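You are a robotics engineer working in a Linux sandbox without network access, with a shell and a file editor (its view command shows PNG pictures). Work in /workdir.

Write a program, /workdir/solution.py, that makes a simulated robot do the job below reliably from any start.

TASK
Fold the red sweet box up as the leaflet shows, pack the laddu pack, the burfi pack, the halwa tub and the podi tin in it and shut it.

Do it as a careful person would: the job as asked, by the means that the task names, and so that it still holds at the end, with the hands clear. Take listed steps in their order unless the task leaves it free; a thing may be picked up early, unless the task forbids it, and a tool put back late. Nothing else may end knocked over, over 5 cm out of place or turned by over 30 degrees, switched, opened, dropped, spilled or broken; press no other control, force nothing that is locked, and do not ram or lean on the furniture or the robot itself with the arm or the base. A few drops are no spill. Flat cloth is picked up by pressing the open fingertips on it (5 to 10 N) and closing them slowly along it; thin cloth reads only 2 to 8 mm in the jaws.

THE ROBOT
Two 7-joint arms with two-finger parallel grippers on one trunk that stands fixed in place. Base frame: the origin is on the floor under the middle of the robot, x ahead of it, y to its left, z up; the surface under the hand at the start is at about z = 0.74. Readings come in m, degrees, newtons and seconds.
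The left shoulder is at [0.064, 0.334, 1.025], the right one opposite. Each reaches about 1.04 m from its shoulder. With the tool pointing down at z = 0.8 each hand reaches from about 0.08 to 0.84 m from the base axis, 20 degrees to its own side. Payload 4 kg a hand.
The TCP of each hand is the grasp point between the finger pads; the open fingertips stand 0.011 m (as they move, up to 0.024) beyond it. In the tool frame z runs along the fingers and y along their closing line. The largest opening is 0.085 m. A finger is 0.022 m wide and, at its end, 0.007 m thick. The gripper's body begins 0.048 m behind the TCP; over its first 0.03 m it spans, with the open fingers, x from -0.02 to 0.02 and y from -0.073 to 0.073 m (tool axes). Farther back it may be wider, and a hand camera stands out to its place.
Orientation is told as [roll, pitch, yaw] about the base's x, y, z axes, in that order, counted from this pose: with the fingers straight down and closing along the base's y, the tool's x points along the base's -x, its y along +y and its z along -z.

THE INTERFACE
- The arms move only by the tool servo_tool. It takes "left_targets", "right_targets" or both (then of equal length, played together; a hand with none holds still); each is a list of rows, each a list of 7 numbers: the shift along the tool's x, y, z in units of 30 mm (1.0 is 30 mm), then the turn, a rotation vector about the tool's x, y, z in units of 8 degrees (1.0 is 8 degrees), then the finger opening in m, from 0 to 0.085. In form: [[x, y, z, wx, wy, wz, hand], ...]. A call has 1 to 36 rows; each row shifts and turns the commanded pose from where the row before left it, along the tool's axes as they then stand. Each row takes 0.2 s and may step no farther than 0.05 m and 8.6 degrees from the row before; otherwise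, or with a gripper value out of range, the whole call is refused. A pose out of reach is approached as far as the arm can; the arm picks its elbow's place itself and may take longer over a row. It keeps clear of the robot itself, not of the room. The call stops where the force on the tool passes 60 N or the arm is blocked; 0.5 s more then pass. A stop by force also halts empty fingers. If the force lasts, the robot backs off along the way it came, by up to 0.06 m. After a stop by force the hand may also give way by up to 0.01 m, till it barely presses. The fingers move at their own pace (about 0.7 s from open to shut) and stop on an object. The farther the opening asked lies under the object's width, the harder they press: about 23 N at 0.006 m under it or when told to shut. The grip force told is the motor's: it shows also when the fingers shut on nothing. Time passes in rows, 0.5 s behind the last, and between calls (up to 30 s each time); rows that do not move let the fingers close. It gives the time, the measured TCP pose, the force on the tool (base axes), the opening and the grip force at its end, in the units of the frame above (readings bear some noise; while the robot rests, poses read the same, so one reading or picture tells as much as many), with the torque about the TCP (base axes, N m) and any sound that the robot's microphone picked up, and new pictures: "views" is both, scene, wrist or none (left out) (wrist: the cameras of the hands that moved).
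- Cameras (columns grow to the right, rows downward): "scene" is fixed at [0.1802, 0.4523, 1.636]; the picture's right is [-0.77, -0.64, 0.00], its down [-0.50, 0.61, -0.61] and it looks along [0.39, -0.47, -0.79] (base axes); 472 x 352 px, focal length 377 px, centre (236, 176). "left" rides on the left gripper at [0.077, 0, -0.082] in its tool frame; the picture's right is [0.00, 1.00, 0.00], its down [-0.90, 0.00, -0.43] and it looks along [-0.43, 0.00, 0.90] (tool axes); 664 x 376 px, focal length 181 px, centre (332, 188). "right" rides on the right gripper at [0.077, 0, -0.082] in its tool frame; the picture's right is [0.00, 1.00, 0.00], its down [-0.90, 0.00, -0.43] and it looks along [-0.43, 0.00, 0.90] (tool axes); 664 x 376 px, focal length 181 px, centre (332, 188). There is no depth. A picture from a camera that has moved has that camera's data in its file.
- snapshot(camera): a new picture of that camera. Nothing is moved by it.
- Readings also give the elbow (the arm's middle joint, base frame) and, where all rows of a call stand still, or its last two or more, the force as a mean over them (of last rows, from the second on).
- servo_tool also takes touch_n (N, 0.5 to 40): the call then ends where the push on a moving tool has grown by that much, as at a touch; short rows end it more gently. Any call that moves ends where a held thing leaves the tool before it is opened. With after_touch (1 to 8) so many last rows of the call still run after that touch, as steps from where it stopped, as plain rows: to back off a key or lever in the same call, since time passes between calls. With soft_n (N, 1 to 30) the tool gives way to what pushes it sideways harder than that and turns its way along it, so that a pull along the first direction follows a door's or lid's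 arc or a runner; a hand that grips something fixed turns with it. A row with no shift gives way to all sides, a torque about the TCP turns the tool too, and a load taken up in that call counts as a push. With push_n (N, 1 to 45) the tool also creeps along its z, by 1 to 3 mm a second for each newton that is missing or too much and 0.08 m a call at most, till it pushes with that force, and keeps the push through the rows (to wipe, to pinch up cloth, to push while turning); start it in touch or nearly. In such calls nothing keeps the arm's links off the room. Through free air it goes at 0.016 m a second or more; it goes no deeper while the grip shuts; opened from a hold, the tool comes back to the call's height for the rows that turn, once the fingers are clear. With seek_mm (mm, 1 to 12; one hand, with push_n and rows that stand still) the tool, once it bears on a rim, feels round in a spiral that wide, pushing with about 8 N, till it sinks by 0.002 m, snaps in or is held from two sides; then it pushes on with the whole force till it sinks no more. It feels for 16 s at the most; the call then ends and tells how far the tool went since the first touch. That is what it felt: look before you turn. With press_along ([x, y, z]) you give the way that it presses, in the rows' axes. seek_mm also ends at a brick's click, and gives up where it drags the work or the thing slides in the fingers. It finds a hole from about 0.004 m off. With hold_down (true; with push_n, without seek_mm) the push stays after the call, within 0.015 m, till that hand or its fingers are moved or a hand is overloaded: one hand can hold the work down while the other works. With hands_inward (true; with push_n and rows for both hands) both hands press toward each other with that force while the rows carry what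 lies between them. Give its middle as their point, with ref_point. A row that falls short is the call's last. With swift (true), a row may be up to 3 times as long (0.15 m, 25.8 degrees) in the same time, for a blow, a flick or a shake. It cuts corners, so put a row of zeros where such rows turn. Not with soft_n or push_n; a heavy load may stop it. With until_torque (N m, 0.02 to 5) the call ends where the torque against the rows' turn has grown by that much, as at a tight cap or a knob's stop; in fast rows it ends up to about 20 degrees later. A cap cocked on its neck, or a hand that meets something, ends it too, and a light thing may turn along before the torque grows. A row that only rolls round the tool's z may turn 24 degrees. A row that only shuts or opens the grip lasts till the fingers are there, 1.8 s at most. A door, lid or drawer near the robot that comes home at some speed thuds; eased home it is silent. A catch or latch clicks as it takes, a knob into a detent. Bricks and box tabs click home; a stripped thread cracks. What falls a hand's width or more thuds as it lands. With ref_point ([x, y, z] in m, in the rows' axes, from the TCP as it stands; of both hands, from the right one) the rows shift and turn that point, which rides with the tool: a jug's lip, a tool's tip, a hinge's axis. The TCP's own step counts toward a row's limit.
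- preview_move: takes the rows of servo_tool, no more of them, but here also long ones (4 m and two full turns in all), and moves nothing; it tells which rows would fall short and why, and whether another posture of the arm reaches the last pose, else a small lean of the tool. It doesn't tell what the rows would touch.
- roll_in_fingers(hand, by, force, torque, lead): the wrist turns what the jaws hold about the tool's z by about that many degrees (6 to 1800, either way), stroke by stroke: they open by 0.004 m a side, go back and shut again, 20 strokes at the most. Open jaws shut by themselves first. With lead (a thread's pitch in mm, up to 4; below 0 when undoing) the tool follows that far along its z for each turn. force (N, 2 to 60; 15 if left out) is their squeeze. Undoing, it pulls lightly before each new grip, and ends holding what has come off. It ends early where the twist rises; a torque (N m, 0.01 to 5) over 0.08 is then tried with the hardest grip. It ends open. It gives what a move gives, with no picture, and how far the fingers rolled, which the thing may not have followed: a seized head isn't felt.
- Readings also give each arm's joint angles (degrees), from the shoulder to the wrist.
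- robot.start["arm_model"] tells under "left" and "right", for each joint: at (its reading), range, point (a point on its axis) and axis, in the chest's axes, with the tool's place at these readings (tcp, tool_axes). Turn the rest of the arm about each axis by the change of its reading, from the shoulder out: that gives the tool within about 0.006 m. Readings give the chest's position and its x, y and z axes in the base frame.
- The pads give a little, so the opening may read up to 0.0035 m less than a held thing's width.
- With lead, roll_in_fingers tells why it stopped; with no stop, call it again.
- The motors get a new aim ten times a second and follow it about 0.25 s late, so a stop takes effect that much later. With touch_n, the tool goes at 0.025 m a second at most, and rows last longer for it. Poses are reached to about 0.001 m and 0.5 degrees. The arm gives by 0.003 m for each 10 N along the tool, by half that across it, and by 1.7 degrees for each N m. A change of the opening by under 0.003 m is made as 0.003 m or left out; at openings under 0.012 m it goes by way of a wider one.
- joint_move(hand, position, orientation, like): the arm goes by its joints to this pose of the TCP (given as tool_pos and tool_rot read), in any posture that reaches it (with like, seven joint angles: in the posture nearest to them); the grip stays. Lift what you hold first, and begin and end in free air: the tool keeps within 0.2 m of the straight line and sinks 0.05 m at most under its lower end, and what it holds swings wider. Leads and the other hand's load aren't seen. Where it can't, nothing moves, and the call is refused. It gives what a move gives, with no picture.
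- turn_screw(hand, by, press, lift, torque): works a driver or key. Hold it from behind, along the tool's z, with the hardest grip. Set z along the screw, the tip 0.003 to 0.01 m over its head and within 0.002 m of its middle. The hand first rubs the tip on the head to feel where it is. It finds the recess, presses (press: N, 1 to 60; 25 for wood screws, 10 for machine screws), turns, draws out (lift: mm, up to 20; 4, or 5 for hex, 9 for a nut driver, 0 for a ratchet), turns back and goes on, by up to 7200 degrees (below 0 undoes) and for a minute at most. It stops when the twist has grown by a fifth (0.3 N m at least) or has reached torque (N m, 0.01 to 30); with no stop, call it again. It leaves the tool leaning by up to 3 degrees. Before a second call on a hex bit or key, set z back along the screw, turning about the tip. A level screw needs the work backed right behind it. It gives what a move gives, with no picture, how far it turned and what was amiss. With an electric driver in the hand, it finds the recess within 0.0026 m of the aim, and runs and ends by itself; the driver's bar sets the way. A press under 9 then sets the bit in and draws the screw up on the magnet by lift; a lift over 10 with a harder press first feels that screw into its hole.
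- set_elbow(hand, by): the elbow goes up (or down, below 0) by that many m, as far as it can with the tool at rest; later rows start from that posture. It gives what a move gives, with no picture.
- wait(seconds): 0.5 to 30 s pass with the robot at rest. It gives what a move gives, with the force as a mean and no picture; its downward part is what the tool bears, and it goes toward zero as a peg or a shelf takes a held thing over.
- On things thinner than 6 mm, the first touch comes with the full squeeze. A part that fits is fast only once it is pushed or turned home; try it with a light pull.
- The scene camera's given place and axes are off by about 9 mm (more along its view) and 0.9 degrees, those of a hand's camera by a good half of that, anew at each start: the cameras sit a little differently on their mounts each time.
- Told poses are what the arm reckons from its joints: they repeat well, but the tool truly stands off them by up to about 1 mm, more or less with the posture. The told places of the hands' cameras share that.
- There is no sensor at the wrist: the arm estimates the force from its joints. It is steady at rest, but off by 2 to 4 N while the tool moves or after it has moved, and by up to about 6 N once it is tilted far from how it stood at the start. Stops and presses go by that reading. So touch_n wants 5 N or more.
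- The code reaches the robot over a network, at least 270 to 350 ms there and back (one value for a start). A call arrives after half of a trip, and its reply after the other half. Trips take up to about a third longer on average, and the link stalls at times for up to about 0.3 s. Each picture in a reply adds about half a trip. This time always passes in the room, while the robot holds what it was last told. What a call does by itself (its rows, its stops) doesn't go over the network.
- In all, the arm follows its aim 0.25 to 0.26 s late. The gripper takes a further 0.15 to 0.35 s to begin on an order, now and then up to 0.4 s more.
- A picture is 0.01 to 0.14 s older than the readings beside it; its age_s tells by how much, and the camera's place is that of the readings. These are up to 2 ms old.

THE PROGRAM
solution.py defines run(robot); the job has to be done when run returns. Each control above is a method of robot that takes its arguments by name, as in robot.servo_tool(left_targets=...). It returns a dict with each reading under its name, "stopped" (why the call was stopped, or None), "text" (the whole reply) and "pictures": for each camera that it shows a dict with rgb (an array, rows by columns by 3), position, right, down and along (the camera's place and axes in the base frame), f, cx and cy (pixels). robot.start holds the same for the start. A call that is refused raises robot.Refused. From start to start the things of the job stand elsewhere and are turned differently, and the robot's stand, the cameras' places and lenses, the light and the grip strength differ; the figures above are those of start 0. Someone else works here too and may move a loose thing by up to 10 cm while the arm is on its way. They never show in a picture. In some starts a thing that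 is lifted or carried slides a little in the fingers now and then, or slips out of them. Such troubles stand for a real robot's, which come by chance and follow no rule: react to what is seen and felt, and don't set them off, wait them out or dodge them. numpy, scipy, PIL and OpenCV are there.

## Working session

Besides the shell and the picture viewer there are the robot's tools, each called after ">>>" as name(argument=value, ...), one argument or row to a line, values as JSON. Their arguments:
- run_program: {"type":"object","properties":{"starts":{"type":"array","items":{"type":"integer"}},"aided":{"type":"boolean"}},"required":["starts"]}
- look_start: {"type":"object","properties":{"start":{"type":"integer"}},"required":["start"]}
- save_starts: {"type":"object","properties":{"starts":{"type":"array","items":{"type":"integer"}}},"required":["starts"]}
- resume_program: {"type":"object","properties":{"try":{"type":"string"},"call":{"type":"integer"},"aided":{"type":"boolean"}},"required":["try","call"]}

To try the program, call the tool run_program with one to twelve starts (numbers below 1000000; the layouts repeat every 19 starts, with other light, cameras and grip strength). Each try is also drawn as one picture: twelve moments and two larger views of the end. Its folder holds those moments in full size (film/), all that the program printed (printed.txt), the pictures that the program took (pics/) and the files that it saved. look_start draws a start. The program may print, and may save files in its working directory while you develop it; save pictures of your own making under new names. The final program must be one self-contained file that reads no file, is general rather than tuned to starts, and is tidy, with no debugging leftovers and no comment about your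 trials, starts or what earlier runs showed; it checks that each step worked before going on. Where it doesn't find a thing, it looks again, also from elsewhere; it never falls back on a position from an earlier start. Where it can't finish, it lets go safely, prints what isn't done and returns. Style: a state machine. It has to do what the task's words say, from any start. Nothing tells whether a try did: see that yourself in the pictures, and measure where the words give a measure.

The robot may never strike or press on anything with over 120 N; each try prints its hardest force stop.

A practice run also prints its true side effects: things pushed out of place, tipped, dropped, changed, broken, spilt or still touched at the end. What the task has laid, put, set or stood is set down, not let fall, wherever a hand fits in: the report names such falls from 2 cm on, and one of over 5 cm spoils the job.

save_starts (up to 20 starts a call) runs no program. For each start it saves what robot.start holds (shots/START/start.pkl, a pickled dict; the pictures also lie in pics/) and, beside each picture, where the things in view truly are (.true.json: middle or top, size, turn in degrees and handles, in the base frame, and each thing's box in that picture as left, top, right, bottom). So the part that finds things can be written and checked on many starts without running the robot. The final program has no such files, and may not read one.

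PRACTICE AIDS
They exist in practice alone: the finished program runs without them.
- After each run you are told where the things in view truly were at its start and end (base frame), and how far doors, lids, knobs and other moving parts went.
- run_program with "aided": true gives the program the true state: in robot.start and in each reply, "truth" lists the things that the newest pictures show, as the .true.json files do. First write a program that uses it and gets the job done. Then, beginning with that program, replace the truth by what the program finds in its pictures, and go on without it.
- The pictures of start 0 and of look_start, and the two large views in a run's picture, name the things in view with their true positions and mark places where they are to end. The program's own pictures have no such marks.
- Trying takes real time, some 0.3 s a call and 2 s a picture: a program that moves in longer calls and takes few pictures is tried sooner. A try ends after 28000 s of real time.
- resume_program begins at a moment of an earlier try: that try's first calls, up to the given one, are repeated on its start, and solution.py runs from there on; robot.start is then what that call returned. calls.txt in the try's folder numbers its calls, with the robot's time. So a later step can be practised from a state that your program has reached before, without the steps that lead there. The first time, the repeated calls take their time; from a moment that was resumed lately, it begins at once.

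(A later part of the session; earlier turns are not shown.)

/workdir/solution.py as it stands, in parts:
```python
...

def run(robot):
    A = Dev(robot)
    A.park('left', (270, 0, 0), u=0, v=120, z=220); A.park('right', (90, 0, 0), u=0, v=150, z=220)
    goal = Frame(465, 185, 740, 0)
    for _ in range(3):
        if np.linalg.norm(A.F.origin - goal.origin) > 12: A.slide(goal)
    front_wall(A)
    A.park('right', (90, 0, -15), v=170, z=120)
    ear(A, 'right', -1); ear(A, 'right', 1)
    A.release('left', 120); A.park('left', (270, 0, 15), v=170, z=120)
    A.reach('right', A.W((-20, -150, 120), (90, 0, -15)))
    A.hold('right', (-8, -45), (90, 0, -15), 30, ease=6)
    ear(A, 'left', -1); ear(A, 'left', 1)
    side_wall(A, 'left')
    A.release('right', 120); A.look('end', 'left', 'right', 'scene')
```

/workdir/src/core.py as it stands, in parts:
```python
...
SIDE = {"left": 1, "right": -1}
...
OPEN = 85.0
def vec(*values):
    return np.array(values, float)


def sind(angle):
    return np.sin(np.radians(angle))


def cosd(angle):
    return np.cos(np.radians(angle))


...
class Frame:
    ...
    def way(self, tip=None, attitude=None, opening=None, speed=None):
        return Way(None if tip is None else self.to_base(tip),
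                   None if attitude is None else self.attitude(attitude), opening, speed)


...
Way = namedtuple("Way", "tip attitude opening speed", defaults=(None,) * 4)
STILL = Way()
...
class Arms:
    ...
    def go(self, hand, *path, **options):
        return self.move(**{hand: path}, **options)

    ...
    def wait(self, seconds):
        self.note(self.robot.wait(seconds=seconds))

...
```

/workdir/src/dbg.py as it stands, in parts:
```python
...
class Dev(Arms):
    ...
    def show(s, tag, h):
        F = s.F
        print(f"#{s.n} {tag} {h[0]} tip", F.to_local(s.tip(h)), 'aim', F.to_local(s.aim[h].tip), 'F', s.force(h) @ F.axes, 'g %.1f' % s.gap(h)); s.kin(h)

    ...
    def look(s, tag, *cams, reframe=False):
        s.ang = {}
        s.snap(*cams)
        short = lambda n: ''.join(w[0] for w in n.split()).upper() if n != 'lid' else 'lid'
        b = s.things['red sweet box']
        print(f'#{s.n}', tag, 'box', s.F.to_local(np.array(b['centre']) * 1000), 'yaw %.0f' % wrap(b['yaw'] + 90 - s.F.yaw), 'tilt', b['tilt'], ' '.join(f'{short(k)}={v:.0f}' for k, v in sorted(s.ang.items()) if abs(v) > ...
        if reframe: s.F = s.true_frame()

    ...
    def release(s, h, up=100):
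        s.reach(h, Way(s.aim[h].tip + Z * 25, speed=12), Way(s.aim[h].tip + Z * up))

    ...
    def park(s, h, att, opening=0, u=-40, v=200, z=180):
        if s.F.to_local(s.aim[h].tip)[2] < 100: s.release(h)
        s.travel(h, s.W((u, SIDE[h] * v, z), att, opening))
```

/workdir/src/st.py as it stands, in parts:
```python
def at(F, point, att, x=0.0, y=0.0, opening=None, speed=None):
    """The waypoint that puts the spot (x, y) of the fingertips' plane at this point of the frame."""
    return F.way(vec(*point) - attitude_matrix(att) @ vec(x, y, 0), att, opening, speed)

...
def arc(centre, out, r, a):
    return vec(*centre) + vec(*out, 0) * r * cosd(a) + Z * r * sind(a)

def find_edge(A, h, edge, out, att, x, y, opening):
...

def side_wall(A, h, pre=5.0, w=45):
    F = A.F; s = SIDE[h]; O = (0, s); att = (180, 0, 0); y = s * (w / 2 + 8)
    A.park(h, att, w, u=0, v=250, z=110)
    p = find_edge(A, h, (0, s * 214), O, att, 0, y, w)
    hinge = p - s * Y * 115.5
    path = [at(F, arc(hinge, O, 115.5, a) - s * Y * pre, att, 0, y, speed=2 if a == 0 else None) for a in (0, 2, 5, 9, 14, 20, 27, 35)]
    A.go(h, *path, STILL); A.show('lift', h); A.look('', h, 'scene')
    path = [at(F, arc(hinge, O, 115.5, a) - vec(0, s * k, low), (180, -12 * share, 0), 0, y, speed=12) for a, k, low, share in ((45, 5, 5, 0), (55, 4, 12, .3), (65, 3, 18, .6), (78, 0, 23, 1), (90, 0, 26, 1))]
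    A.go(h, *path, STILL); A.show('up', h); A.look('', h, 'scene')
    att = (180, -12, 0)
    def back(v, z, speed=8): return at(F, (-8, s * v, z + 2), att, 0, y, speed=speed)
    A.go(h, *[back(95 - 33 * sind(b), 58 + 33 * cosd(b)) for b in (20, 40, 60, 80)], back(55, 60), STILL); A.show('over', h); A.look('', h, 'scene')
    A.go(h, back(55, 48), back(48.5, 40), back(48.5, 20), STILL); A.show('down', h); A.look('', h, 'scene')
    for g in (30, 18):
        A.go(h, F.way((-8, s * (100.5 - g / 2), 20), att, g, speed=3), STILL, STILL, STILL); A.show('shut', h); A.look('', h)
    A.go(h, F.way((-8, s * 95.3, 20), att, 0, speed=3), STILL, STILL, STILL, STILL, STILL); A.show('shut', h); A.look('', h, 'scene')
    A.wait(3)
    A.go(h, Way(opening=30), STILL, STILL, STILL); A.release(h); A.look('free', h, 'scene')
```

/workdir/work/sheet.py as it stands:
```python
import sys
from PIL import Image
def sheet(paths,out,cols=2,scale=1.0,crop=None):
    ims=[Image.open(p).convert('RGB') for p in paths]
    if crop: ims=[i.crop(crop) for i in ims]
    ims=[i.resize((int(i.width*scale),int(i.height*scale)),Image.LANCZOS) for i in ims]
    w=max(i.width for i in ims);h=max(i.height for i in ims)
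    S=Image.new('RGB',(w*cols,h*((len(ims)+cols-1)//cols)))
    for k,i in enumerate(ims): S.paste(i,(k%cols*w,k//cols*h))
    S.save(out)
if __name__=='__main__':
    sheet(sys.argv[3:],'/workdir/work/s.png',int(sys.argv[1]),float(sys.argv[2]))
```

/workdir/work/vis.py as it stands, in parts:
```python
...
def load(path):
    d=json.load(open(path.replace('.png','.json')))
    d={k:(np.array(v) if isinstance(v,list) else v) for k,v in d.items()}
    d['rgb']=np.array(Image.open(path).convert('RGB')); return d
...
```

>>> resume_program(
  try="017_start2",
  call=73,
  aided=true,
)

```text
start 2: the program ran to its end; ended at 385 s after 114 calls; force stops 0; side effects: none; picture: runs/021_start2/film.png
truly, at the start (base frame, m): red sweet box middle [0.377, 0.075, 0.741], turned -94.0 degrees; laddu pack middle [0.416, -0.222, 0.758], turned -52.0 degrees; red sweet box inside top [0.381, 0.075, 0.743], turned -94.0 degrees; burfi pack middle [0.397, -0.344, 0.758], turned -52.0 degrees; halwa tub middle [0.47, -0.29, 0.758], turned -52.0 degrees; podi tin middle [0.343, -0.275, 0.758], turned -52.0 degrees; red sweet box right outer wall middle [0.369, -0.051, 0.741], turned to -0.0 degrees (shut 90.0, open 0.0); red sweet box right wall top middle [0.367, -0.081, 0.741], turned to 0.0 degrees (shut 90.0, open 0.0); red sweet box right back ear middle [0.454, -0.051, 0.741], turned to 0.0 degrees (shut 90.0, open 0.0); red sweet box right front ear middle [0.284, -0.04, 0.741], turned to -0.0 degrees (shut 90.0, open 0.0); red sweet box back wall middle [0.463, 0.07, 0.741], turned to -0.0 degrees (shut 90.0, open 0.0); red sweet box right inner wall middle [0.365, -0.112, 0.741], turned to 0.0 degrees (shut 90.0, open 0.0); red sweet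 box front wall middle [0.291, 0.081, 0.741], turned to 0.0 degrees (shut 90.0, open 0.0); draining board middle [0.406, -0.283, 0.744], turned -52.0 degrees; red sweet box right lid wing middle [0.543, -0.043, 0.741], turned to 0.0 degrees (shut 90.0, open 0.0); red sweet box lid middle [0.548, 0.064, 0.741], turned to -0.0 degrees (shut 90.0, open 0.0)
truly, at the end (base frame, m): red sweet box middle [0.475, 0.187, 0.741], turned -89.0 degrees; laddu pack middle [0.416, -0.222, 0.758], turned -52.0 degrees; red sweet box inside top [0.479, 0.188, 0.743], turned -89.0 degrees; burfi pack middle [0.397, -0.344, 0.758], turned -52.0 degrees; halwa tub middle [0.47, -0.29, 0.758], turned -52.0 degrees; podi tin middle [0.343, -0.275, 0.758], turned -52.0 degrees; red sweet box left front ear middle [0.432, 0.284, 0.773], turned to 83.7 degrees (shut 90.0, open 0.0); red sweet box left lid wing middle [0.573, 0.297, 0.847], turned to 0.0 degrees (shut 90.0, open 0.0); red sweet box left back ear middle [0.514, 0.287, 0.774], turned to 80.9 degrees (shut 90.0, open 0.0); red sweet box right front ear middle [0.436, 0.088, 0.773], turned to 81.2 degrees (shut 90.0, open 0.0); red sweet box right lid wing middle [0.577, 0.082, 0.847], turned to 0.0 degrees (shut 90.0, open 0.0); red sweet box lid middle [0.574, 0.189, 0.846], turned to -10.1 degrees (shut 90.0, open 0.0); red sweet box right back ear middle [0.519, 0.087, 0.774], turned to 75.1 degrees (shut 90.0, open 0.0); red sweet box front wall middle [0.409, 0.186, 0.768], turned to 75.5 degrees (shut 90.0, open 0.0); red sweet box left outer wall middle [0.472, 0.313, 0.742], turned to 0.2 degrees (shut 90.0, open 0.0); red sweet box back wall middle [0.541, 0.189, 0.768], turned to 73.8 degrees (shut 90.0, open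 0.0)
truly, parts that move: red sweet box right outer wall turns from 90 (shut) to 0 (open) degrees: -0 at the start, -0 to -0 on the way, 0 at the end; red sweet box right wall top turns from 90 (shut) to 0 (open) degrees: 0 at the start, 0 to 0 on the way, 0 at the end; red sweet box right back ear turns from 90 (shut) to 0 (open) degrees: 0 at the start, -0.8 to 129.4 on the way, 75.1 at the end; red sweet box right front ear turns from 90 (shut) to 0 (open) degrees: -0 at the start, -4.5 to 139.6 on the way, 81.2 at the end; red sweet box back wall turns from 90 (shut) to 0 (open) degrees: -0 at the start, -0 to 79.5 on the way, 73.8 at the end; red sweet box right inner wall turns from 90 (shut) to 0 (open) degrees: 0 at the start, 0 to 0 on the way, -0 at the end; red sweet box front wall turns from 90 (shut) to 0 (open) degrees: 0 at the start, 0 to 136.7 on the way, 75.5 at the end; red sweet box right lid wing turns from 90 (shut) to 0 (open) degrees: 0 at the start, 0 to 0 on the way, 0 at the end
9.2 -74.8  31.6] F [ 1.6 -0.7 -0.1] g 0.0
#39  box [5. 3. 1.] yaw 1 tilt 0 BW=71 FW=78 LBE=-1 lid=-10 RBE=-1 RFE=139
#43 ear free box [5. 3. 1.] yaw 1 tilt 0 BW=71 FW=76 LBE=-1 LFE=-1 lid=-10 RBE=-1 RFE=81
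#47 ear top r tip [ 30.1 -73.2  31.7] aim [ 30.3 -73.8  31.4] F [-0.2 -0.5 -0.2] g 0.0
   KIN right swivel -16 [0.202, -0.061, 1.315] [63.3, 46.0, 23.7, 100.7, -46.3, 13.2, -96.9]
#48  box [5. 3. 1.] yaw 1 tilt 0 BW=79 FW=76 lid=-10 RBE=129 RFE=81
#53 ear free box [5. 3. 1.] yaw 1 tilt 0 BW=76 FW=76 LBE=-1 LFE=-1 lid=-10 RBE=75 RFE=81
#63 hold r tip [ -7.4 -44.1   5.4] aim [ -7.4 -44.1   5.4] F [-5.6 -7.1 30.4] g 0.0
#66 ear top l tip [-29.2  74.4  32.6] aim [-29.2  74.8  31.6] F [1.6 2.5 0.1] g 0.0
#67  box [3. 6. 1.] yaw 1 tilt 0 BW=76 FW=78 LBE=-1 LFE=143 RBE=75 RFE=81
#71 ear free box [3. 6. 1.] yaw 1 tilt 0 BW=76 FW=76 RBE=75 RFE=81
#73 ear top l tip [29.5 74.4 32.3] aim [30.3 73.8 31.4] F [-0.6  1.8  1.9] g 0.0
   KIN left swivel 27 [0.2949, 0.4798, 1.3401] [-31.1, 42.1, -40.3, 129.4, -57.8, -11.3, -26.7]
#74  box [3. 6. 1.] yaw 1 tilt 0 BW=78 FW=76 LBE=138 LFE=84 RBE=75 RFE=81
#78 ear free box [3. 6. 1.] yaw 1 tilt 0 BW=74 FW=76 RBE=75 RFE=81
#84 edge l tip [  0.6 245.4   0.3] aim [  0.6 245.4   0.2] F [0.6 1.2 1.2] g 45.7
   spot [  0.7 214.9   0.1]
#85 lift l tip [  0.3 219.3  66.8] aim [  0.7 219.5  66.4] F [-1.4  1.  -0.4] g 45.7
#87  box [3. 6. 1.] yaw 1 tilt 0 BW=74 FW=76 LBE=81 RBE=75 RFE=81
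#88 up l tip [ -0.2 130.   90. ] aim [  0.7 129.9  89.6] F [-1.6  2.6  0.5] g 45.7
#90  box [3. 6. 1.] yaw 1 tilt 0 BW=74 FW=76 LBE=81 LFE=84 RBE=75 RFE=81
#91 over l tip [-9.  84.7 62.8] aim [-8.  85.5 62. ] F [0.8 0.8 2.1] g 45.7
#93  box [4. 6. 1.] yaw 1 tilt 0 BW=74 FW=76 LBE=81 LFE=84 RBE=75 RFE=81
#94 down l tip [-8.8 78.2 22.9] aim [-8. 79. 22.] F [0.9 0.5 0.8] g 45.7
#96  box [4. 6. 1.] yaw 1 tilt 0 BW=74 FW=76 LBE=81 LFE=91 RBE=75 RFE=81
#97 shut l tip [-8.5 84.8 20.6] aim [-8.  85.5 20. ] F [ 0.4 -0.7  0.9] g 30.2
#98  box [4. 6. 1.] yaw 1 tilt 0 BW=74 FW=76 LBE=81 LFE=93 RBE=75 RFE=81
#99 shut l tip [-8.3 91.2 20.8] aim [-8.  91.5 20. ] F [ 0.4 -1.3  1.3] g 17.6
#100  box [4. 7. 1.] yaw 1 tilt 0 BW=74 FW=76 LBE=81 LFE=93 RBE=75 RFE=81
#101 shut l tip [-7.8 97.  20.6] aim [-8.  95.3 20. ] F [0.1 4.3 1.3] g 3.6
#103  box [4. 7. 1.] yaw 1 tilt 0 BW=74 FW=76 LBE=81 LFE=94 RBE=75 RFE=81
#109 free box [4. 7. 1.] yaw 1 tilt 0 BW=74 FW=76 LBE=81 LFE=84 RBE=75 RFE=81
#114 end box [3. 4. 1.] yaw 1 tilt 0 BW=74 FW=76 LBE=81 LFE=84 lid=-10 RBE=75 RFE=81
```

```bash
cd /workdir; head -22 runs/021_start2/printed.txt | cut -c1-170; sed -n '145,162p' runs/021_start2/calls.txt | cut -c1-150; ls runs/021_start2/pics | tail -32 | grep png | tr '\n' ' '
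```

```text
   !6 left hand out of reach, approached as far as the arm can: row 1 (row 1: the arm would meet the other arm; short by 0.006 m and 0.0 degrees)
#8 pressed l tip [-15.1  70.2   2.4] aim [-15.   70.   -0.3] F [-2.3  2.4 11.9] g 0.0
   KIN left swivel -44 [0.276, 0.1012, 1.305] [-135.9, -47.4, -112.5, 144.8, -76.8, 44.4, -4.9]
#8 pressed r tip [-15.5 -70.    2.9] aim [-15. -70.   0.] F [ 0.7 -0.2  4.4] g 0.0
   !9 the left forearm leant on something, up to 10 N
#11 slid 3.0 15 box [ 7. -2.  1.] yaw 0 tilt 0 BW=71 LBE=-1 lid=-10 RBE=-1 TF=-6
#19 hold l tip [15.2 -5.   3.9] aim [15.2 -5.   3.9] F [-3.  -5.7 40.9] g 0.0
#23 edge r tip [-125.5  -37.1    0.9] aim [-125.5  -37.1    0.9] F [-0.9 -0.5  1.6] g 0.0
   spot [-114.5  -44.9   -0.8]
#24 lift r tip [-117.5  -37.3   28.3] aim [-109.1  -37.1   31.2] F [-10.7  -0.7  -0.3] g 0.0
#25  box [0. 0. 1.] yaw 0 tilt 0 BW=71 FW=31 LBE=-1 lid=-10 RBE=-1
#26 over r tip [-35.6 -36.4  31. ] aim [-34.4 -37.3  28.6] F [-3.2  0.1  3. ] g 0.0
#27  box [5. 2. 1.] yaw 1 tilt 0 BW=71 FW=136 LBE=-1 LFE=-4 lid=-10 RBE=-1 RFE=-4
#32 free box [5. 2. 1.] yaw 1 tilt 0 BW=71 FW=80 LBE=-1 LFE=-1 lid=-10 RBE=-1 RFE=-1
#38 ear top r tip [-29.1 -74.9  31.5] aim [-29.2 -74.8  31.6] F [ 1.6 -0.7 -0.1] g 0.0
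#39  box [5. 3. 1.] yaw 1 tilt 0 BW=71 FW=78 LBE=-1 lid=-10 RBE=-1 RFE=139
#43 ear free box [5. 3. 1.] yaw 1 tilt 0 BW=71 FW=76 LBE=-1 LFE=-1 lid=-10 RBE=-1 RFE=81
#47 ear top r tip [ 30.1 -73.2  31.7] aim [ 30.3 -73.8  31.4] F [-0.2 -0.5 -0.2] g 0.0
   KIN right swivel -16 [0.202, -0.061, 1.315] [63.3, 46.0, 23.7, 100.7, -46.3, 13.2, -96.9]
#48  box [5. 3. 1.] yaw 1 tilt 0 BW=79 FW=76 lid=-10 RBE=129 RFE=81
#53 ear free box [5. 3. 1.] yaw 1 tilt 0 BW=76 FW=76 LBE=-1 LFE=-1 lid=-10 RBE=75 RFE=81
#63 hold r tip [ -7.4 -44.1   5.4] aim [ -7.4 -44.1   5.4] F [-5.6 -7.1 30.4] g 0.0
145 318.7 s servo_tool
146 322.5 s servo_tool
147 322.9 s snapshot
148 328.8 s wait
149 331.4 s servo_tool
150 333.6 s servo_tool
151 333.9 s snapshot
152 337.6 s joint_move
153 339.2 s servo_tool
154 341.6 s servo_tool
155 343.2 s servo_tool
156 344.2 s servo_tool
157 345.8 s servo_tool
158 348.8 s servo_tool
159 349.1 s snapshot
160 349.6 s snapshot
161 353.0 s servo_tool
162 353.3 s snapshot
198_scene.png 200_left.png 201_scene.png 203_left.png 204_scene.png 206_left.png 207_scene.png 209_left.png 211_left.png 213_left.png 214_scene.png 219_left.png 220_scene.png 223_left.png 224_right.png 225_scene.png 
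```

```bash
cd /workdir; python3 work/sheet.py 2 1.3 runs/021_start2/pics/{197_left,206_left,223_left,224_right}.png
```

```text
(no output)
```

View /workdir/work/s.png

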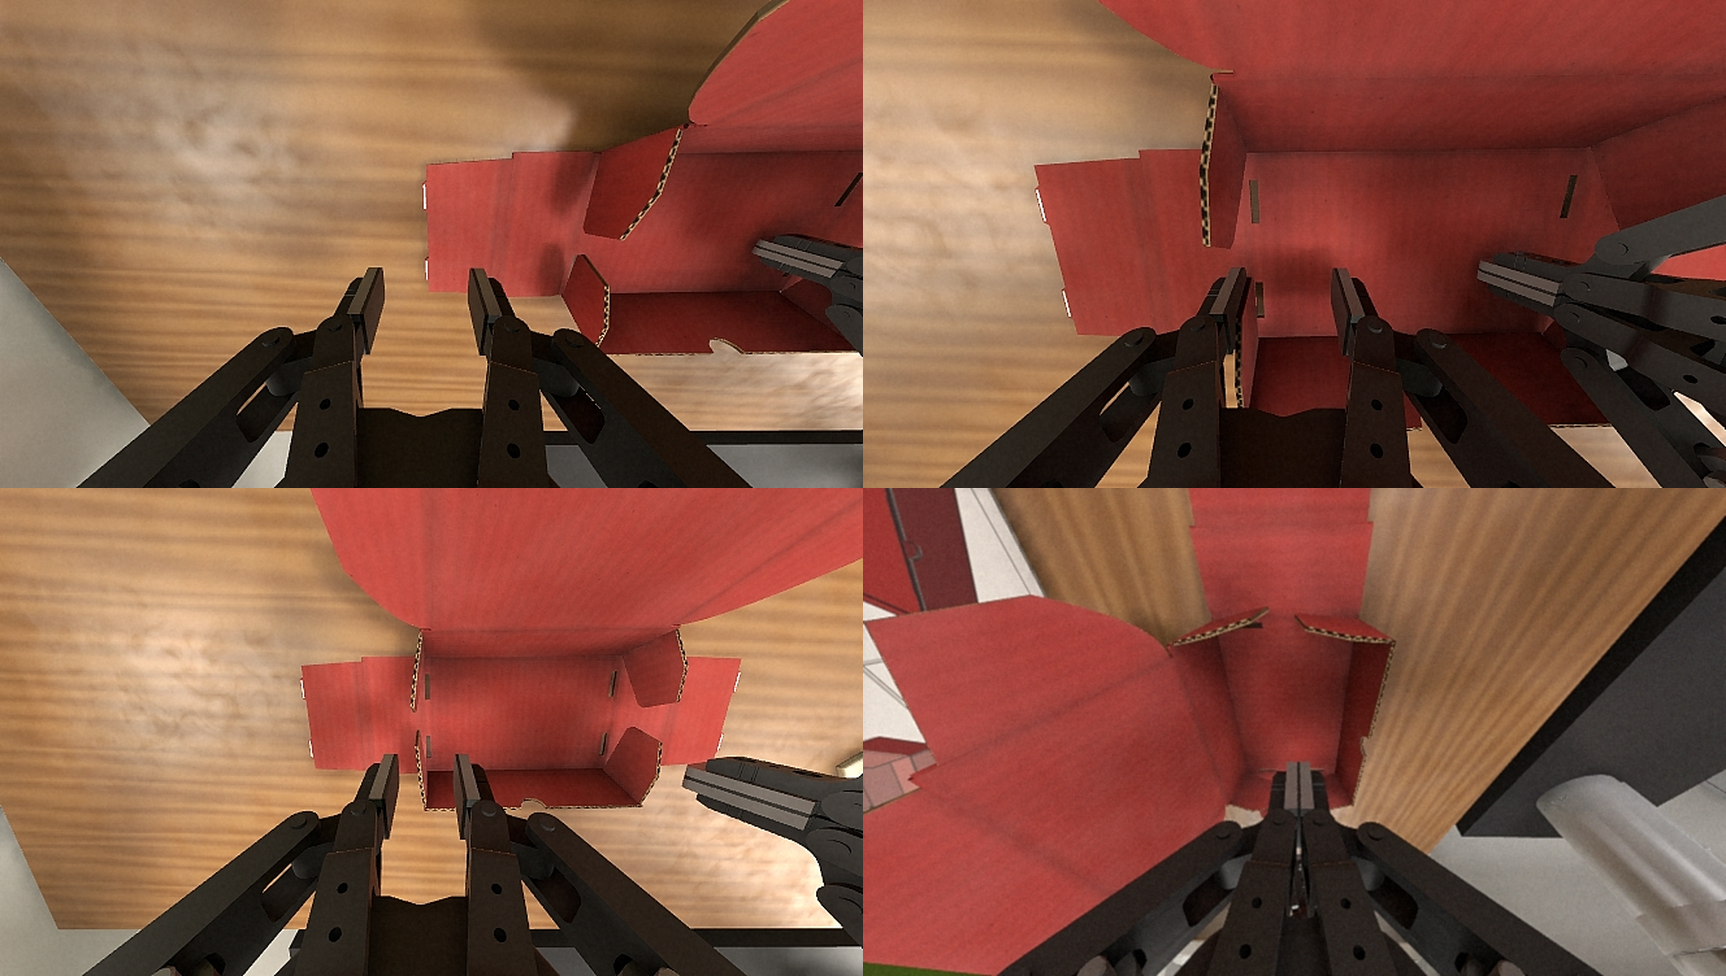

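```bash
cd /workdir
cd src; python3 - <<'E'
s=open('st.py').read()
a=s.index('def side_wall')
s=s[:a]+'''def side_wall(A, h, pre=6.0, w=45):
    F = A.F; s = SIDE[h]; O = (0, s); att = (180, 0, 0); y = s * 8
    A.park(h, att, 0, u=0, v=230, z=110)
    p = find_edge(A, h, (0, s * 214), O, att, 0, y, 0)
    hinge = p - s * Y * 115.5
    path = [at(F, arc(hinge, O, 115.5, a) - s * Y * pre, att, 0, y, speed=2 if a == 0 else None) for a in (0, 2, 5, 9, 14, 20, 27, 35)]
    A.go(h, *path, STILL); A.show('lift', h); A.look('', h, 'scene')
    path = [at(F, arc(hinge, O, 115.5, a) - vec(0, s * k, low), (180, -12 * share, 0), 0, y, speed=12) for a, k, low, share in ((45, 5, 5, 0), (55, 4, 12, .3), (65, 3, 18, .6), (78, 0, 23, 1), (90, 0, 26, 1))]
    A.go(h, *path, STILL); A.show('up', h); A.look('', h, 'scene')
    att = (180, -12, 0)
    def back(v, z, g=0, speed=8): return F.way((-8, s * (v + 8 + g / 2), z + 2), att, g, speed)
    A.go(h, *[back(95 - 38 * sind(b), 58 + 38 * cosd(b)) for b in (35, 50, 65, 80)], back(55, 62), STILL); A.show('over', h); A.look('', h, 'scene')
    A.go(h, back(55, 62, w, 4), STILL, STILL, STILL); A.show('open', h); A.look('', h, 'scene')
    A.go(h, back(55, 48, w), back(48.5, 40, w), back(48.5, 20, w), STILL); A.show('down', h); A.look('', h, 'scene')
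    for g in (30, 18):
        A.go(h, F.way((-8, s * (100.5 - g / 2), 20), att, g, speed=3), STILL, STILL, STILL); A.show('shut', h); A.look('', h)
    A.go(h, F.way((-8, s * 95.3, 20), att, 0, speed=3), STILL, STILL, STILL, STILL, STILL); A.show('shut', h); A.look('', h, 'scene')
    A.wait(3)
    A.go(h, Way(opening=30), STILL, STILL, STILL); A.release(h); A.look('free', h, 'scene')
'''
open('st.py','w').write(s)
open('t11.py','w').write('''
def run(robot):
    A = Dev(robot)
    side_wall(A, 'left')
    A.release('right', 120); A.look('end', 'left', 'right', 'scene')
''')
E
cat core.py model.py dbg.py st.py t11.py > ../solution.py
```

```text
(no output)
```

>>> resume_program(
  try="021_start2",
  call=151,
  aided=true,
)

```text
start 2: the program ran to its end; ended at 386 s after 38 calls; force stops 0; side effects: none; picture: runs/022_start2/film.png
truly, at the start (base frame, m): red sweet box middle [0.377, 0.075, 0.741], turned -94.0 degrees; laddu pack middle [0.416, -0.222, 0.758], turned -52.0 degrees; red sweet box inside top [0.381, 0.075, 0.743], turned -94.0 degrees; burfi pack middle [0.397, -0.344, 0.758], turned -52.0 degrees; halwa tub middle [0.47, -0.29, 0.758], turned -52.0 degrees; podi tin middle [0.343, -0.275, 0.758], turned -52.0 degrees; red sweet box right outer wall middle [0.369, -0.051, 0.741], turned to -0.0 degrees (shut 90.0, open 0.0); red sweet box right wall top middle [0.367, -0.081, 0.741], turned to 0.0 degrees (shut 90.0, open 0.0); red sweet box right back ear middle [0.454, -0.051, 0.741], turned to 0.0 degrees (shut 90.0, open 0.0); red sweet box right front ear middle [0.284, -0.04, 0.741], turned to -0.0 degrees (shut 90.0, open 0.0); red sweet box back wall middle [0.463, 0.07, 0.741], turned to -0.0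 degrees (shut 90.0, open 0.0); red sweet box right inner wall middle [0.365, -0.112, 0.741], turned to 0.0 degrees (shut 90.0, open 0.0); red sweet box front wall middle [0.291, 0.081, 0.741], turned to 0.0 degrees (shut 90.0, open 0.0); draining board middle [0.406, -0.283, 0.744], turned -52.0 degrees; red sweet box right lid wing middle [0.543, -0.043, 0.741], turned to 0.0 degrees (shut 90.0, open 0.0); red sweet box lid middle [0.548, 0.064, 0.741], turned to -0.0 degrees (shut 90.0, open 0.0)
truly, at the end (base frame, m): red sweet box middle [0.475, 0.188, 0.741], turned -89.0 degrees; laddu pack middle [0.416, -0.222, 0.758], turned -52.0 degrees; red sweet box inside top [0.479, 0.188, 0.743], turned -89.0 degrees; burfi pack middle [0.397, -0.344, 0.758], turned -52.0 degrees; halwa tub middle [0.47, -0.29, 0.758], turned -52.0 degrees; podi tin middle [0.343, -0.275, 0.758], turned -52.0 degrees; red sweet box left front ear middle [0.433, 0.285, 0.773], turned to 83.7 degrees (shut 90.0, open 0.0); red sweet box left lid wing middle [0.573, 0.297, 0.847], turned to 0.0 degrees (shut 90.0, open 0.0); red sweet box left back ear middle [0.514, 0.288, 0.774], turned to 80.9 degrees (shut 90.0, open 0.0); red sweet box right front ear middle [0.436, 0.088, 0.773], turned to 81.2 degrees (shut 90.0, open 0.0); red sweet box right lid wing middle [0.577, 0.083, 0.847], turned to 0.0 degrees (shut 90.0, open 0.0); red sweet box lid middle [0.575, 0.19, 0.846], turned to -10.1 degrees (shut 90.0, open 0.0); red sweet box right back ear middle [0.519, 0.087, 0.774], turned to 75.1 degrees (shut 90.0, open 0.0); red sweet box front wall middle [0.409, 0.187, 0.768], turned to 75.8 degrees (shut 90.0, open 0.0); red sweet box left outer wall middle [0.472, 0.314,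 0.742], turned to 0.7 degrees (shut 90.0, open 0.0); red sweet box back wall middle [0.542, 0.189, 0.768], turned to 73.8 degrees (shut 90.0, open 0.0)
truly, parts that move: red sweet box right outer wall turns from 90 (shut) to 0 (open) degrees: -0 at the start, -0 to -0 on the way, 0 at the end; red sweet box right wall top turns from 90 (shut) to 0 (open) degrees: 0 at the start, 0 to 0 on the way, 0 at the end; red sweet box right back ear turns from 90 (shut) to 0 (open) degrees: 0 at the start, -0.8 to 129.4 on the way, 75.1 at the end; red sweet box right front ear turns from 90 (shut) to 0 (open) degrees: -0 at the start, -4.5 to 139.6 on the way, 81.2 at the end; red sweet box back wall turns from 90 (shut) to 0 (open) degrees: -0 at the start, -0 to 79.5 on the way, 73.8 at the end; red sweet box right inner wall turns from 90 (shut) to 0 (open) degrees: 0 at the start, 0 to 0 on the way, -0 at the end; red sweet box front wall turns from 90 (shut) to 0 (open) degrees: 0 at the start, 0 to 136.7 on the way, 75.8 at the end; red sweet box right lid wing turns from 90 (shut) to 0 (open) degrees: 0 at the start, 0 to 0 on the way, 0 at the end
#6 edge l tip [  1.  218.8   0.9] aim [  1.  218.8   0.9] F [ 0.1  2.4 -0.3] g 0.0
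   spot [  1.  210.8   0.8]
#7 lift l tip [  0.3 191.9  66.5] aim [  1.  191.9  67.1] F [-0.5  1.1 -1.8] g 0.0
#9  box [0. 0. 1.] yaw 0 tilt 0 BW=74 FW=76 LBE=81 LOW=1 RBE=75 RFE=81
#10 up l tip [  0.6 103.4  89.8] aim [  1.  103.3  90.3] F [-0.2  1.9  1.7] g 0.0
#12  box [0. 0. 1.] yaw 0 tilt 0 BW=74 FW=76 LBE=81 LFE=84 LOW=1 RBE=75 RFE=81
#13 over l tip [-8.5 62.1 64.1] aim [-8. 63. 64.] F [1.2 0.3 1.9] g 0.0
#15  box [0. 0. 1.] yaw 0 tilt 0 BW=74 FW=76 LBE=81 LFE=84 LOW=1 RBE=75 RFE=81
#16 open l tip [-8.7 85.  63.9] aim [-8.  85.5 64. ] F [ 1.  -0.7  1.2] g 45.7
#18  box [ 1. -0.  1.] yaw 0 tilt 0 BW=74 FW=76 LBE=81 LFE=84 LOW=1 RBE=75 RFE=81
#19 down l tip [-8.8 78.1 21.8] aim [-8. 79. 22.] F [-0.4  0.   2.8] g 45.7
#21  box [ 1. -0.  1.] yaw 0 tilt 0 BW=74 FW=76 LBE=81 LFE=85 LOW=1 RBE=75 RFE=81
#22 shut l tip [-8.6 85.  20.8] aim [-8.  85.5 20. ] F [ 0.2 -1.1  1.6] g 29.9
#23  box [1. 1. 1.] yaw 0 tilt 0 BW=74 FW=76 LBE=81 LFE=86 LOW=1 RBE=75 RFE=81
#24 shut l tip [-8.8 90.8 20.1] aim [-8.  91.5 20. ] F [-0.1  0.   1.7] g 18.0
#25  box [1. 1. 1.] yaw 0 tilt 0 BW=74 FW=76 LBE=81 LFE=86 LOW=1 RBE=75 RFE=81
#26 shut l tip [-7.7 94.7 20.1] aim [-8.  95.3 20. ] F [ 1.5 -0.2  3.1] g 2.9
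#28  box [1. 1. 1.] yaw 0 tilt 0 BW=74 FW=76 LBE=81 LFE=90 LOW=1 RBE=75 RFE=81
#33 free box [1. 1. 1.] yaw 0 tilt 0 BW=74 FW=76 LBE=81 LFE=84 RBE=75 RFE=81
#38 end box [-0. -1.  1.] yaw 0 tilt 0 BW=74 FW=76 LBE=81 LFE=84 LOW=1 lid=-10 RBE=75 RFE=81
```

```bash
cd /workdir/src; cat > t11.py <<'E'

def run(robot):
    A = Dev(robot)
    h = 'left'; F = A.F; s = 1; O = (0, s); y = s * 8
    A.park(h, (180, 0, 0), 0, u=0, v=230, z=110)
    for att, pre in (((180, 0, 0), 6), ((180, 0, -6), 10)):
        p = find_edge(A, h, (0, s * 214), O, att, 0, y, 0)
        hinge = p - s * Y * 113
        for a in (0, 2, 5, 9, 14, 20, 30):
            A.go(h, at(F, arc(hinge, O, 113, a) - s * Y * pre, att, 0, y, speed=3), STILL); A.show(f'lift {a}', h); A.look('', h)
        if A.ang.get('left outer wall', 0) > 8: break
E
cat core.py model.py dbg.py st.py t11.py > ../solution.py; grep -n "def note" -A8 dbg.py | head -12; python3 - <<'E'
import json,glob
f=sorted(glob.glob('/workdir/shots/2/pics/*scene.true.json'))[0]
d=json.load(open(f))
for t in (d if isinstance(d,list) else d['things']): print({k:v for k,v in t.items() if k not in('box',)})
E
```

```text
15:    def note(s, r):
16-        super().note(r); s.n += 1
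17-        for t in r.get('truth') or []:
18-            s.things[t['name']] = t
19-            if 'now' in t: s.ang[t['name'][14:]] = t['now']
20-        extra = [l for l in r['text'].split('\n') if not l.startswith(('clock', 'left_', 'right_', 'chest', 'left joints', 'right joints', 'stops so far', 'taken', 'hardest press')) and 'as much as was asked' not in l and 'touch' not in l[:60] and 'left the tool' not in l]
21-        extra = [l for l in extra if not l.startswith('hardest')]
22-        if extra: print(f'   !{s.n}', ' | '.join(extra)[:220])
23-
{'name': 'red sweet box', 'centre': [0.377, 0.075, 0.741], 'size': [0.196, 0.118, 0.003], 'yaw': -94.0, 'tilt': 0, 'foot_top_z': [0.74, 0.743]}
{'name': 'laddu pack', 'centre': [0.416, -0.222, 0.758], 'size': [0.064, 0.04, 0.02], 'yaw': -52.0, 'tilt': 0, 'foot_top_z': [0.748, 0.768]}
{'name': 'red sweet box inside', 'top': [0.381, 0.075, 0.743], 'size': [0.152, 0.091], 'yaw': -94.0}
{'name': 'burfi pack', 'centre': [0.397, -0.344, 0.758], 'size': [0.064, 0.04, 0.02], 'yaw': -52.0, 'tilt': 0, 'foot_top_z': [0.748, 0.768]}
{'name': 'halwa tub', 'centre': [0.47, -0.29, 0.758], 'size': [0.048, 0.048, 0.021], 'yaw': -52.0, 'tilt': 0, 'foot_top_z': [0.748, 0.769]}
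{'name': 'podi tin', 'centre': [0.343, -0.275, 0.758], 'size': [0.048, 0.048, 0.021], 'yaw': -52.0, 'tilt': 0, 'foot_top_z': [0.748, 0.769]}
{'name': 'red sweet box right outer wall', 'centre': [0.369, -0.051, 0.741], 'moves': 'turns', 'axis': [-1.0, 0.06, 0.0], 'pivot': [0.371, -0.023, 0.741], 'now': -0.0, 'shut_open': [90.0, 0.0]}
{'name': 'red sweet box right wall top', 'centre': [0.367, -0.081, 0.741], 'moves': 'turns', 'axis': [-1.0, 0.06, 0.0], 'pivot': [0.367, -0.078, 0.741], 'now': 0.0, 'shut_open': [90.0, 0.0]}
{'name': 'red sweet box right back ear', 'centre': [0.454, -0.051, 0.741], 'handles': [[0.449, -0.072, 0.741]], 'moves': 'turns', 'axis': [-1.0, 0.06, 0.0], 'pivot': [0.458, -0.025, 0.741], 'now': 0.0, 'shut_open': [90.0, 0.0]}
{'name': 'red sweet box right front ear', 'centre': [0.284, -0.04, 0.741], 'handles': [[0.287, -0.061, 0.741]], 'moves': 'turns', 'axis': [-1.0, 0.06, 0.0], 'pivot': [0.284, -0.014, 0.741], 'now': -0.0, 'shut_open': [90.0, 0.0]}
{'name': 'red sweet box back wall', 'centre': [0.463, 0.07, 0.741], 'moves': 'turns', 'axis': [-0.06, -1.0, 0.0], 'pivot': [0.436, 0.071, 0.741], 'now': -0.0, 'shut_open': [90.0, 0.0]}
{'name': 'red sweet box right inner wall', 'centre': [0.365, -0.112, 0.741], 'handles': [[0.364, -0.131, 0.741]], 'moves': 'turns', 'axis': [-1.0, 0.06, 0.0], 'pivot': [0.367, -0.085, 0.741], 'now': 0.0, 'shut_open': [90.0, 0.0]}
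{'name': 'red sweet box front wall', 'centre': [0.291, 0.081, 0.741], 'moves': 'turns', 'axis': [0.06, 1.0, 0.0], 'pivot': [0.318, 0.079, 0.741], 'now': 0.0, 'shut_open': [90.0, 0.0]}
{'name': 'draining board', 'centre': [0.406, -0.283, 0.744], 'size': [0.17, 0.17, 0.008], 'yaw': -52.0, 'tilt': 0, 'foot_top_z': [0.74, 0.748]}
{'name': 'red sweet box right lid wing', 'centre': [0.543, -0.043, 0.741], 'handles': [[0.554, -0.061, 0.741]], 'moves': 'turns', 'axis': [-1.0, 0.06, 0.0], 'pivot': [0.541, -0.022, 0.741], 'now': 0.0, 'shut_open': [90.0, 0.0]}
{'name': 'red sweet box lid', 'centre': [0.548, 0.064, 0.741], 'moves': 'turns', 'axis': [-0.06, -1.0, 0.0], 'pivot': [0.491, 0.068, 0.741], 'now': -0.0, 'shut_open': [90.0, 0.0]}
```

>>> resume_program(
  try="021_start2",
  call=151,
  aided=true,
)

```text
start 2: the program ran to its end; ended at 383 s after 39 calls; force stops 0; side effects: sweet box is still touched; picture: runs/023_start2/film.png
truly, at the start (base frame, m): red sweet box middle [0.377, 0.075, 0.741], turned -94.0 degrees; laddu pack middle [0.416, -0.222, 0.758], turned -52.0 degrees; red sweet box inside top [0.381, 0.075, 0.743], turned -94.0 degrees; burfi pack middle [0.397, -0.344, 0.758], turned -52.0 degrees; halwa tub middle [0.47, -0.29, 0.758], turned -52.0 degrees; podi tin middle [0.343, -0.275, 0.758], turned -52.0 degrees; red sweet box right outer wall middle [0.369, -0.051, 0.741], turned to -0.0 degrees (shut 90.0, open 0.0); red sweet box right wall top middle [0.367, -0.081, 0.741], turned to 0.0 degrees (shut 90.0, open 0.0); red sweet box right back ear middle [0.454, -0.051, 0.741], turned to 0.0 degrees (shut 90.0, open 0.0); red sweet box right front ear middle [0.284, -0.04, 0.741], turned to -0.0 degrees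 (shut 90.0, open 0.0); red sweet box back wall middle [0.463, 0.07, 0.741], turned to -0.0 degrees (shut 90.0, open 0.0); red sweet box right inner wall middle [0.365, -0.112, 0.741], turned to 0.0 degrees (shut 90.0, open 0.0); red sweet box front wall middle [0.291, 0.081, 0.741], turned to 0.0 degrees (shut 90.0, open 0.0); draining board middle [0.406, -0.283, 0.744], turned -52.0 degrees; red sweet box right lid wing middle [0.543, -0.043, 0.741], turned to 0.0 degrees (shut 90.0, open 0.0); red sweet box lid middle [0.548, 0.064, 0.741], turned to -0.0 degrees (shut 90.0, open 0.0)
truly, at the end (base frame, m): red sweet box middle [0.476, 0.189, 0.741], turned -89.0 degrees; laddu pack middle [0.416, -0.222, 0.758], turned -52.0 degrees; red sweet box inside top [0.48, 0.189, 0.743], turned -89.0 degrees; burfi pack middle [0.397, -0.344, 0.758], turned -52.0 degrees; halwa tub middle [0.47, -0.29, 0.758], turned -52.0 degrees; podi tin middle [0.343, -0.275, 0.758], turned -52.0 degrees; red sweet box right front ear middle [0.437, 0.09, 0.773], turned to 81.2 degrees (shut 90.0, open 0.0); red sweet box right back ear middle [0.52, 0.088, 0.774], turned to 75.1 degrees (shut 90.0, open 0.0); red sweet box right outer wall middle [0.478, 0.063, 0.742], turned to 0.0 degrees (shut 90.0, open 0.0); red sweet box left inner wall middle [0.472, 0.376, 0.744], turned to -1.5 degrees (shut 90.0, open 0.0); red sweet box front wall middle [0.41, 0.188, 0.768], turned to 75.6 degrees (shut 90.0, open 0.0); red sweet box left wall top middle [0.473, 0.346, 0.742], turned to 5.7 degrees (shut 90.0, open 0.0); red sweet box back wall middle [0.542, 0.191, 0.768], turned to 73.8 degrees (shut 90.0, open 0.0); red sweet box left outer wall middle [0.473, 0.315, 0.742],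 turned to 0.1 degrees (shut 90.0, open 0.0); red sweet box right wall top middle [0.479, 0.032, 0.742], turned to 0.0 degrees (shut 90.0, open 0.0); red sweet box left back ear middle [0.515, 0.289, 0.774], turned to 80.9 degrees (shut 90.0, open 0.0)
truly, parts that move: red sweet box right outer wall turns from 90 (shut) to 0 (open) degrees: -0 at the start, -0 to -0 on the way, 0 at the end; red sweet box right wall top turns from 90 (shut) to 0 (open) degrees: 0 at the start, 0 to 0 on the way, 0 at the end; red sweet box right back ear turns from 90 (shut) to 0 (open) degrees: 0 at the start, 0 to 75.1 on the way, 75.1 at the end; red sweet box right front ear turns from 90 (shut) to 0 (open) degrees: -0 at the start, -0 to 81.2 on the way, 81.2 at the end; red sweet box back wall turns from 90 (shut) to 0 (open) degrees: -0 at the start, -0 to 73.8 on the way, 73.8 at the end; red sweet box right inner wall turns from 90 (shut) to 0 (open) degrees: 0 at the start, 0 to 0 on the way, -0 at the end; red sweet box front wall turns from 90 (shut) to 0 (open) degrees: 0 at the start, 0 to 75.6 on the way, 75.6 at the end; red sweet box right lid wing turns from 90 (shut) to 0 (open) degrees: 0 at the start, 0 to 0 on the way, 0 at the end
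E=81 LFE=84 lid=-10 RBE=75 RFE=81
#10 lift 2 l tip [  1.2 217.6   4.9] aim [  1.1 212.8   3.8] F [0.4 9.5 0.9] g 0.0
#11  box [0. 0. 1.] yaw 0 tilt 0 BW=74 FW=76 LBE=81 LFE=84 LIW=2 LWT=2 lid=-10 RBE=75 RFE=81
#12 lift 5 l tip [  1.1 217.1   9.7] aim [  1.1 212.4   9.7] F [0.9 9.  1.2] g 0.0
#13  box [0. 0. 1.] yaw 0 tilt 0 BW=74 FW=76 LBE=81 LFE=84 LIW=5 LWT=5 lid=-10 RBE=75 RFE=81
#14 lift 9 l tip [  1.  215.3  18.2] aim [  1.1 211.5  17.6] F [1.8 8.2 1.2] g 0.0
#15  box [0. 0. 1.] yaw 0 tilt 0 BW=74 FW=76 LBE=81 LFE=84 LIW=9 LOW=1 LWT=9 lid=-10 RBE=75 RFE=81
#16 lift 14 l tip [  1.  212.7  27.7] aim [  1.1 209.5  27.2] F [2.3 6.1 1.4] g 0.0
#17  box [0. 0. 1.] yaw 0 tilt 0 BW=74 FW=76 LBE=81 LFE=84 LIW=11 LOW=3 LWT=11 lid=-10 RBE=75 RFE=81
#18 lift 20 l tip [  1.  208.1  38.7] aim [  1.1 206.   38.5] F [0.3 3.8 2.7] g 0.0
#19  box [0. 0. 1.] yaw 0 tilt 0 BW=74 FW=76 LBE=81 LFE=84 LIW=13 LOW=7 LWT=14 lid=-10 RBE=75 RFE=81
#20 lift 30 l tip [  1.2 197.1  56.5] aim [  1.1 197.7  56.4] F [-0.6  2.5  0.5] g 0.0
#21  box [ 1. -0.  1.] yaw 0 tilt 0 BW=74 FW=76 LBE=81 LFE=84 LIW=-2 LWT=2 RBE=75 RFE=81
#25 edge l tip [ -0.3 219.1   0.6] aim [ -0.3 219.1   0.6] F [-0.1  2.9  1.3] g 0.0
   spot [ -0.3 211.2  -0.2]
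#26 lift 0 l tip [ -0.5 217.5   0.8] aim [ -0.3 209.1   0.6] F [-0.  15.9  2.2] g 0.0
#27  box [ 1. -0.  1.] yaw 0 tilt 0 BW=74 FW=76 LBE=81 LFE=84 LIW=-1 LWT=2 lid=-10 RBE=75 RFE=81
#28 lift 2 l tip [ -0.4 217.4   5.7] aim [ -0.3 209.1   4.6] F [ 0.2 14.7  1. ] g 0.0
#29  box [ 1. -0.  1.] yaw 0 tilt 0 BW=74 FW=76 LBE=81 LFE=84 LIW=1 LWT=4 lid=-10 RBE=75 RFE=81
#30 lift 5 l tip [ -0.5 216.7  11.5] aim [ -0.3 208.7  10.5] F [-0.3 14.5  2. ] g 0.0
#31  box [ 1. -0.  1.] yaw 0 tilt 0 BW=74 FW=76 LBE=81 LFE=84 LIW=4 LWT=7 lid=-10 RBE=75 RFE=81
#32 lift 9 l tip [ -0.5 214.3  19.8] aim [ -0.3 207.7  18.3] F [-1.6 12.2  3.1] g 0.0
#33  box [ 1. -0.  1.] yaw 0 tilt 0 BW=74 FW=76 LBE=81 LFE=84 LIW=9 LWT=12 lid=-10 RBE=75 RFE=81
#34 lift 14 l tip [ -0.5 210.4  29.3] aim [ -0.3 205.8  27.9] F [-0.6  8.1  0.1] g 0.0
#35  box [ 1. -0.  1.] yaw 0 tilt 0 BW=74 FW=76 LBE=81 LFE=84 LIW=14 LWT=17 lid=-10 RBE=75 RFE=81
#36 lift 20 l tip [ -0.5 205.8  40.1] aim [ -0.3 202.3  39.3] F [-1.5  6.   0.5] g 0.0
#37  box [ 1. -0.  1.] yaw 0 tilt 0 BW=74 FW=76 LBE=81 LFE=84 LIW=14 LOW=4 LWT=22 RBE=75 RFE=81
#38 lift 30 l tip [ -0.5 194.2  58.2] aim [ -0.3 194.   57.1] F [ 0.1  1.2 -1.1] g 0.0
#39  box [ 1. -0.  1.] yaw 0 tilt 0 BW=74 FW=76 LBE=81 LFE=84 LIW=-2 LWT=6 RBE=75 RFE=81
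```

```bash
cd /workdir/src; python3 - <<'E'
s=open('st.py').read()
a=s.index("    hinge = p - s * Y * 115.5"); b=s.index("    A.go(h, back(55, 62, w, 4)")
s=s[:a]+'''    hinge = p - s * Y * 55
    path = [at(F, arc(hinge, O, 55, a) - s * Y * k, att, 0, y, speed=2 if a == 0 else 6) for a, k in ((0, pre), (5, pre), (15, pre), (25, pre), (35, pre), (45, pre - 1))]
    A.go(h, *path, STILL); A.show('lift', h); A.look('', h)
    def back(v, z, g=0, speed=8, lean=-12, u=-8): return F.way((u, s * (v + 8 + g / 2), z + 2), (180, lean, 0), g, speed)
    A.go(h, back(182, 40, lean=0, u=0), back(168, 48, lean=-3, u=0), back(145, 60, lean=-7, u=-3), STILL); A.show('up', h); A.look('', h)
    att = (180, -12, 0)
    A.go(h, back(115, 73), back(92, 78), STILL); A.show('up', h); A.look('', h)
    A.go(h, back(70, 75), back(60, 68), back(55, 62), STILL); A.show('over', h); A.look('', h, 'scene')
'''+s[b:]
s=s.replace("find_edge(A, h, (0, s * 214), O","find_edge(A, h, (0, s * 212), O")
open('st.py','w').write(s)
open('t11.py','w').write('''
def run(robot):
    A = Dev(robot)
    side_wall(A, 'left')
    A.release('right', 120); A.look('end', 'left', 'right', 'scene')
''')
E
cat core.py model.py dbg.py st.py t11.py > ../solution.py
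```

```text
(no output)
```

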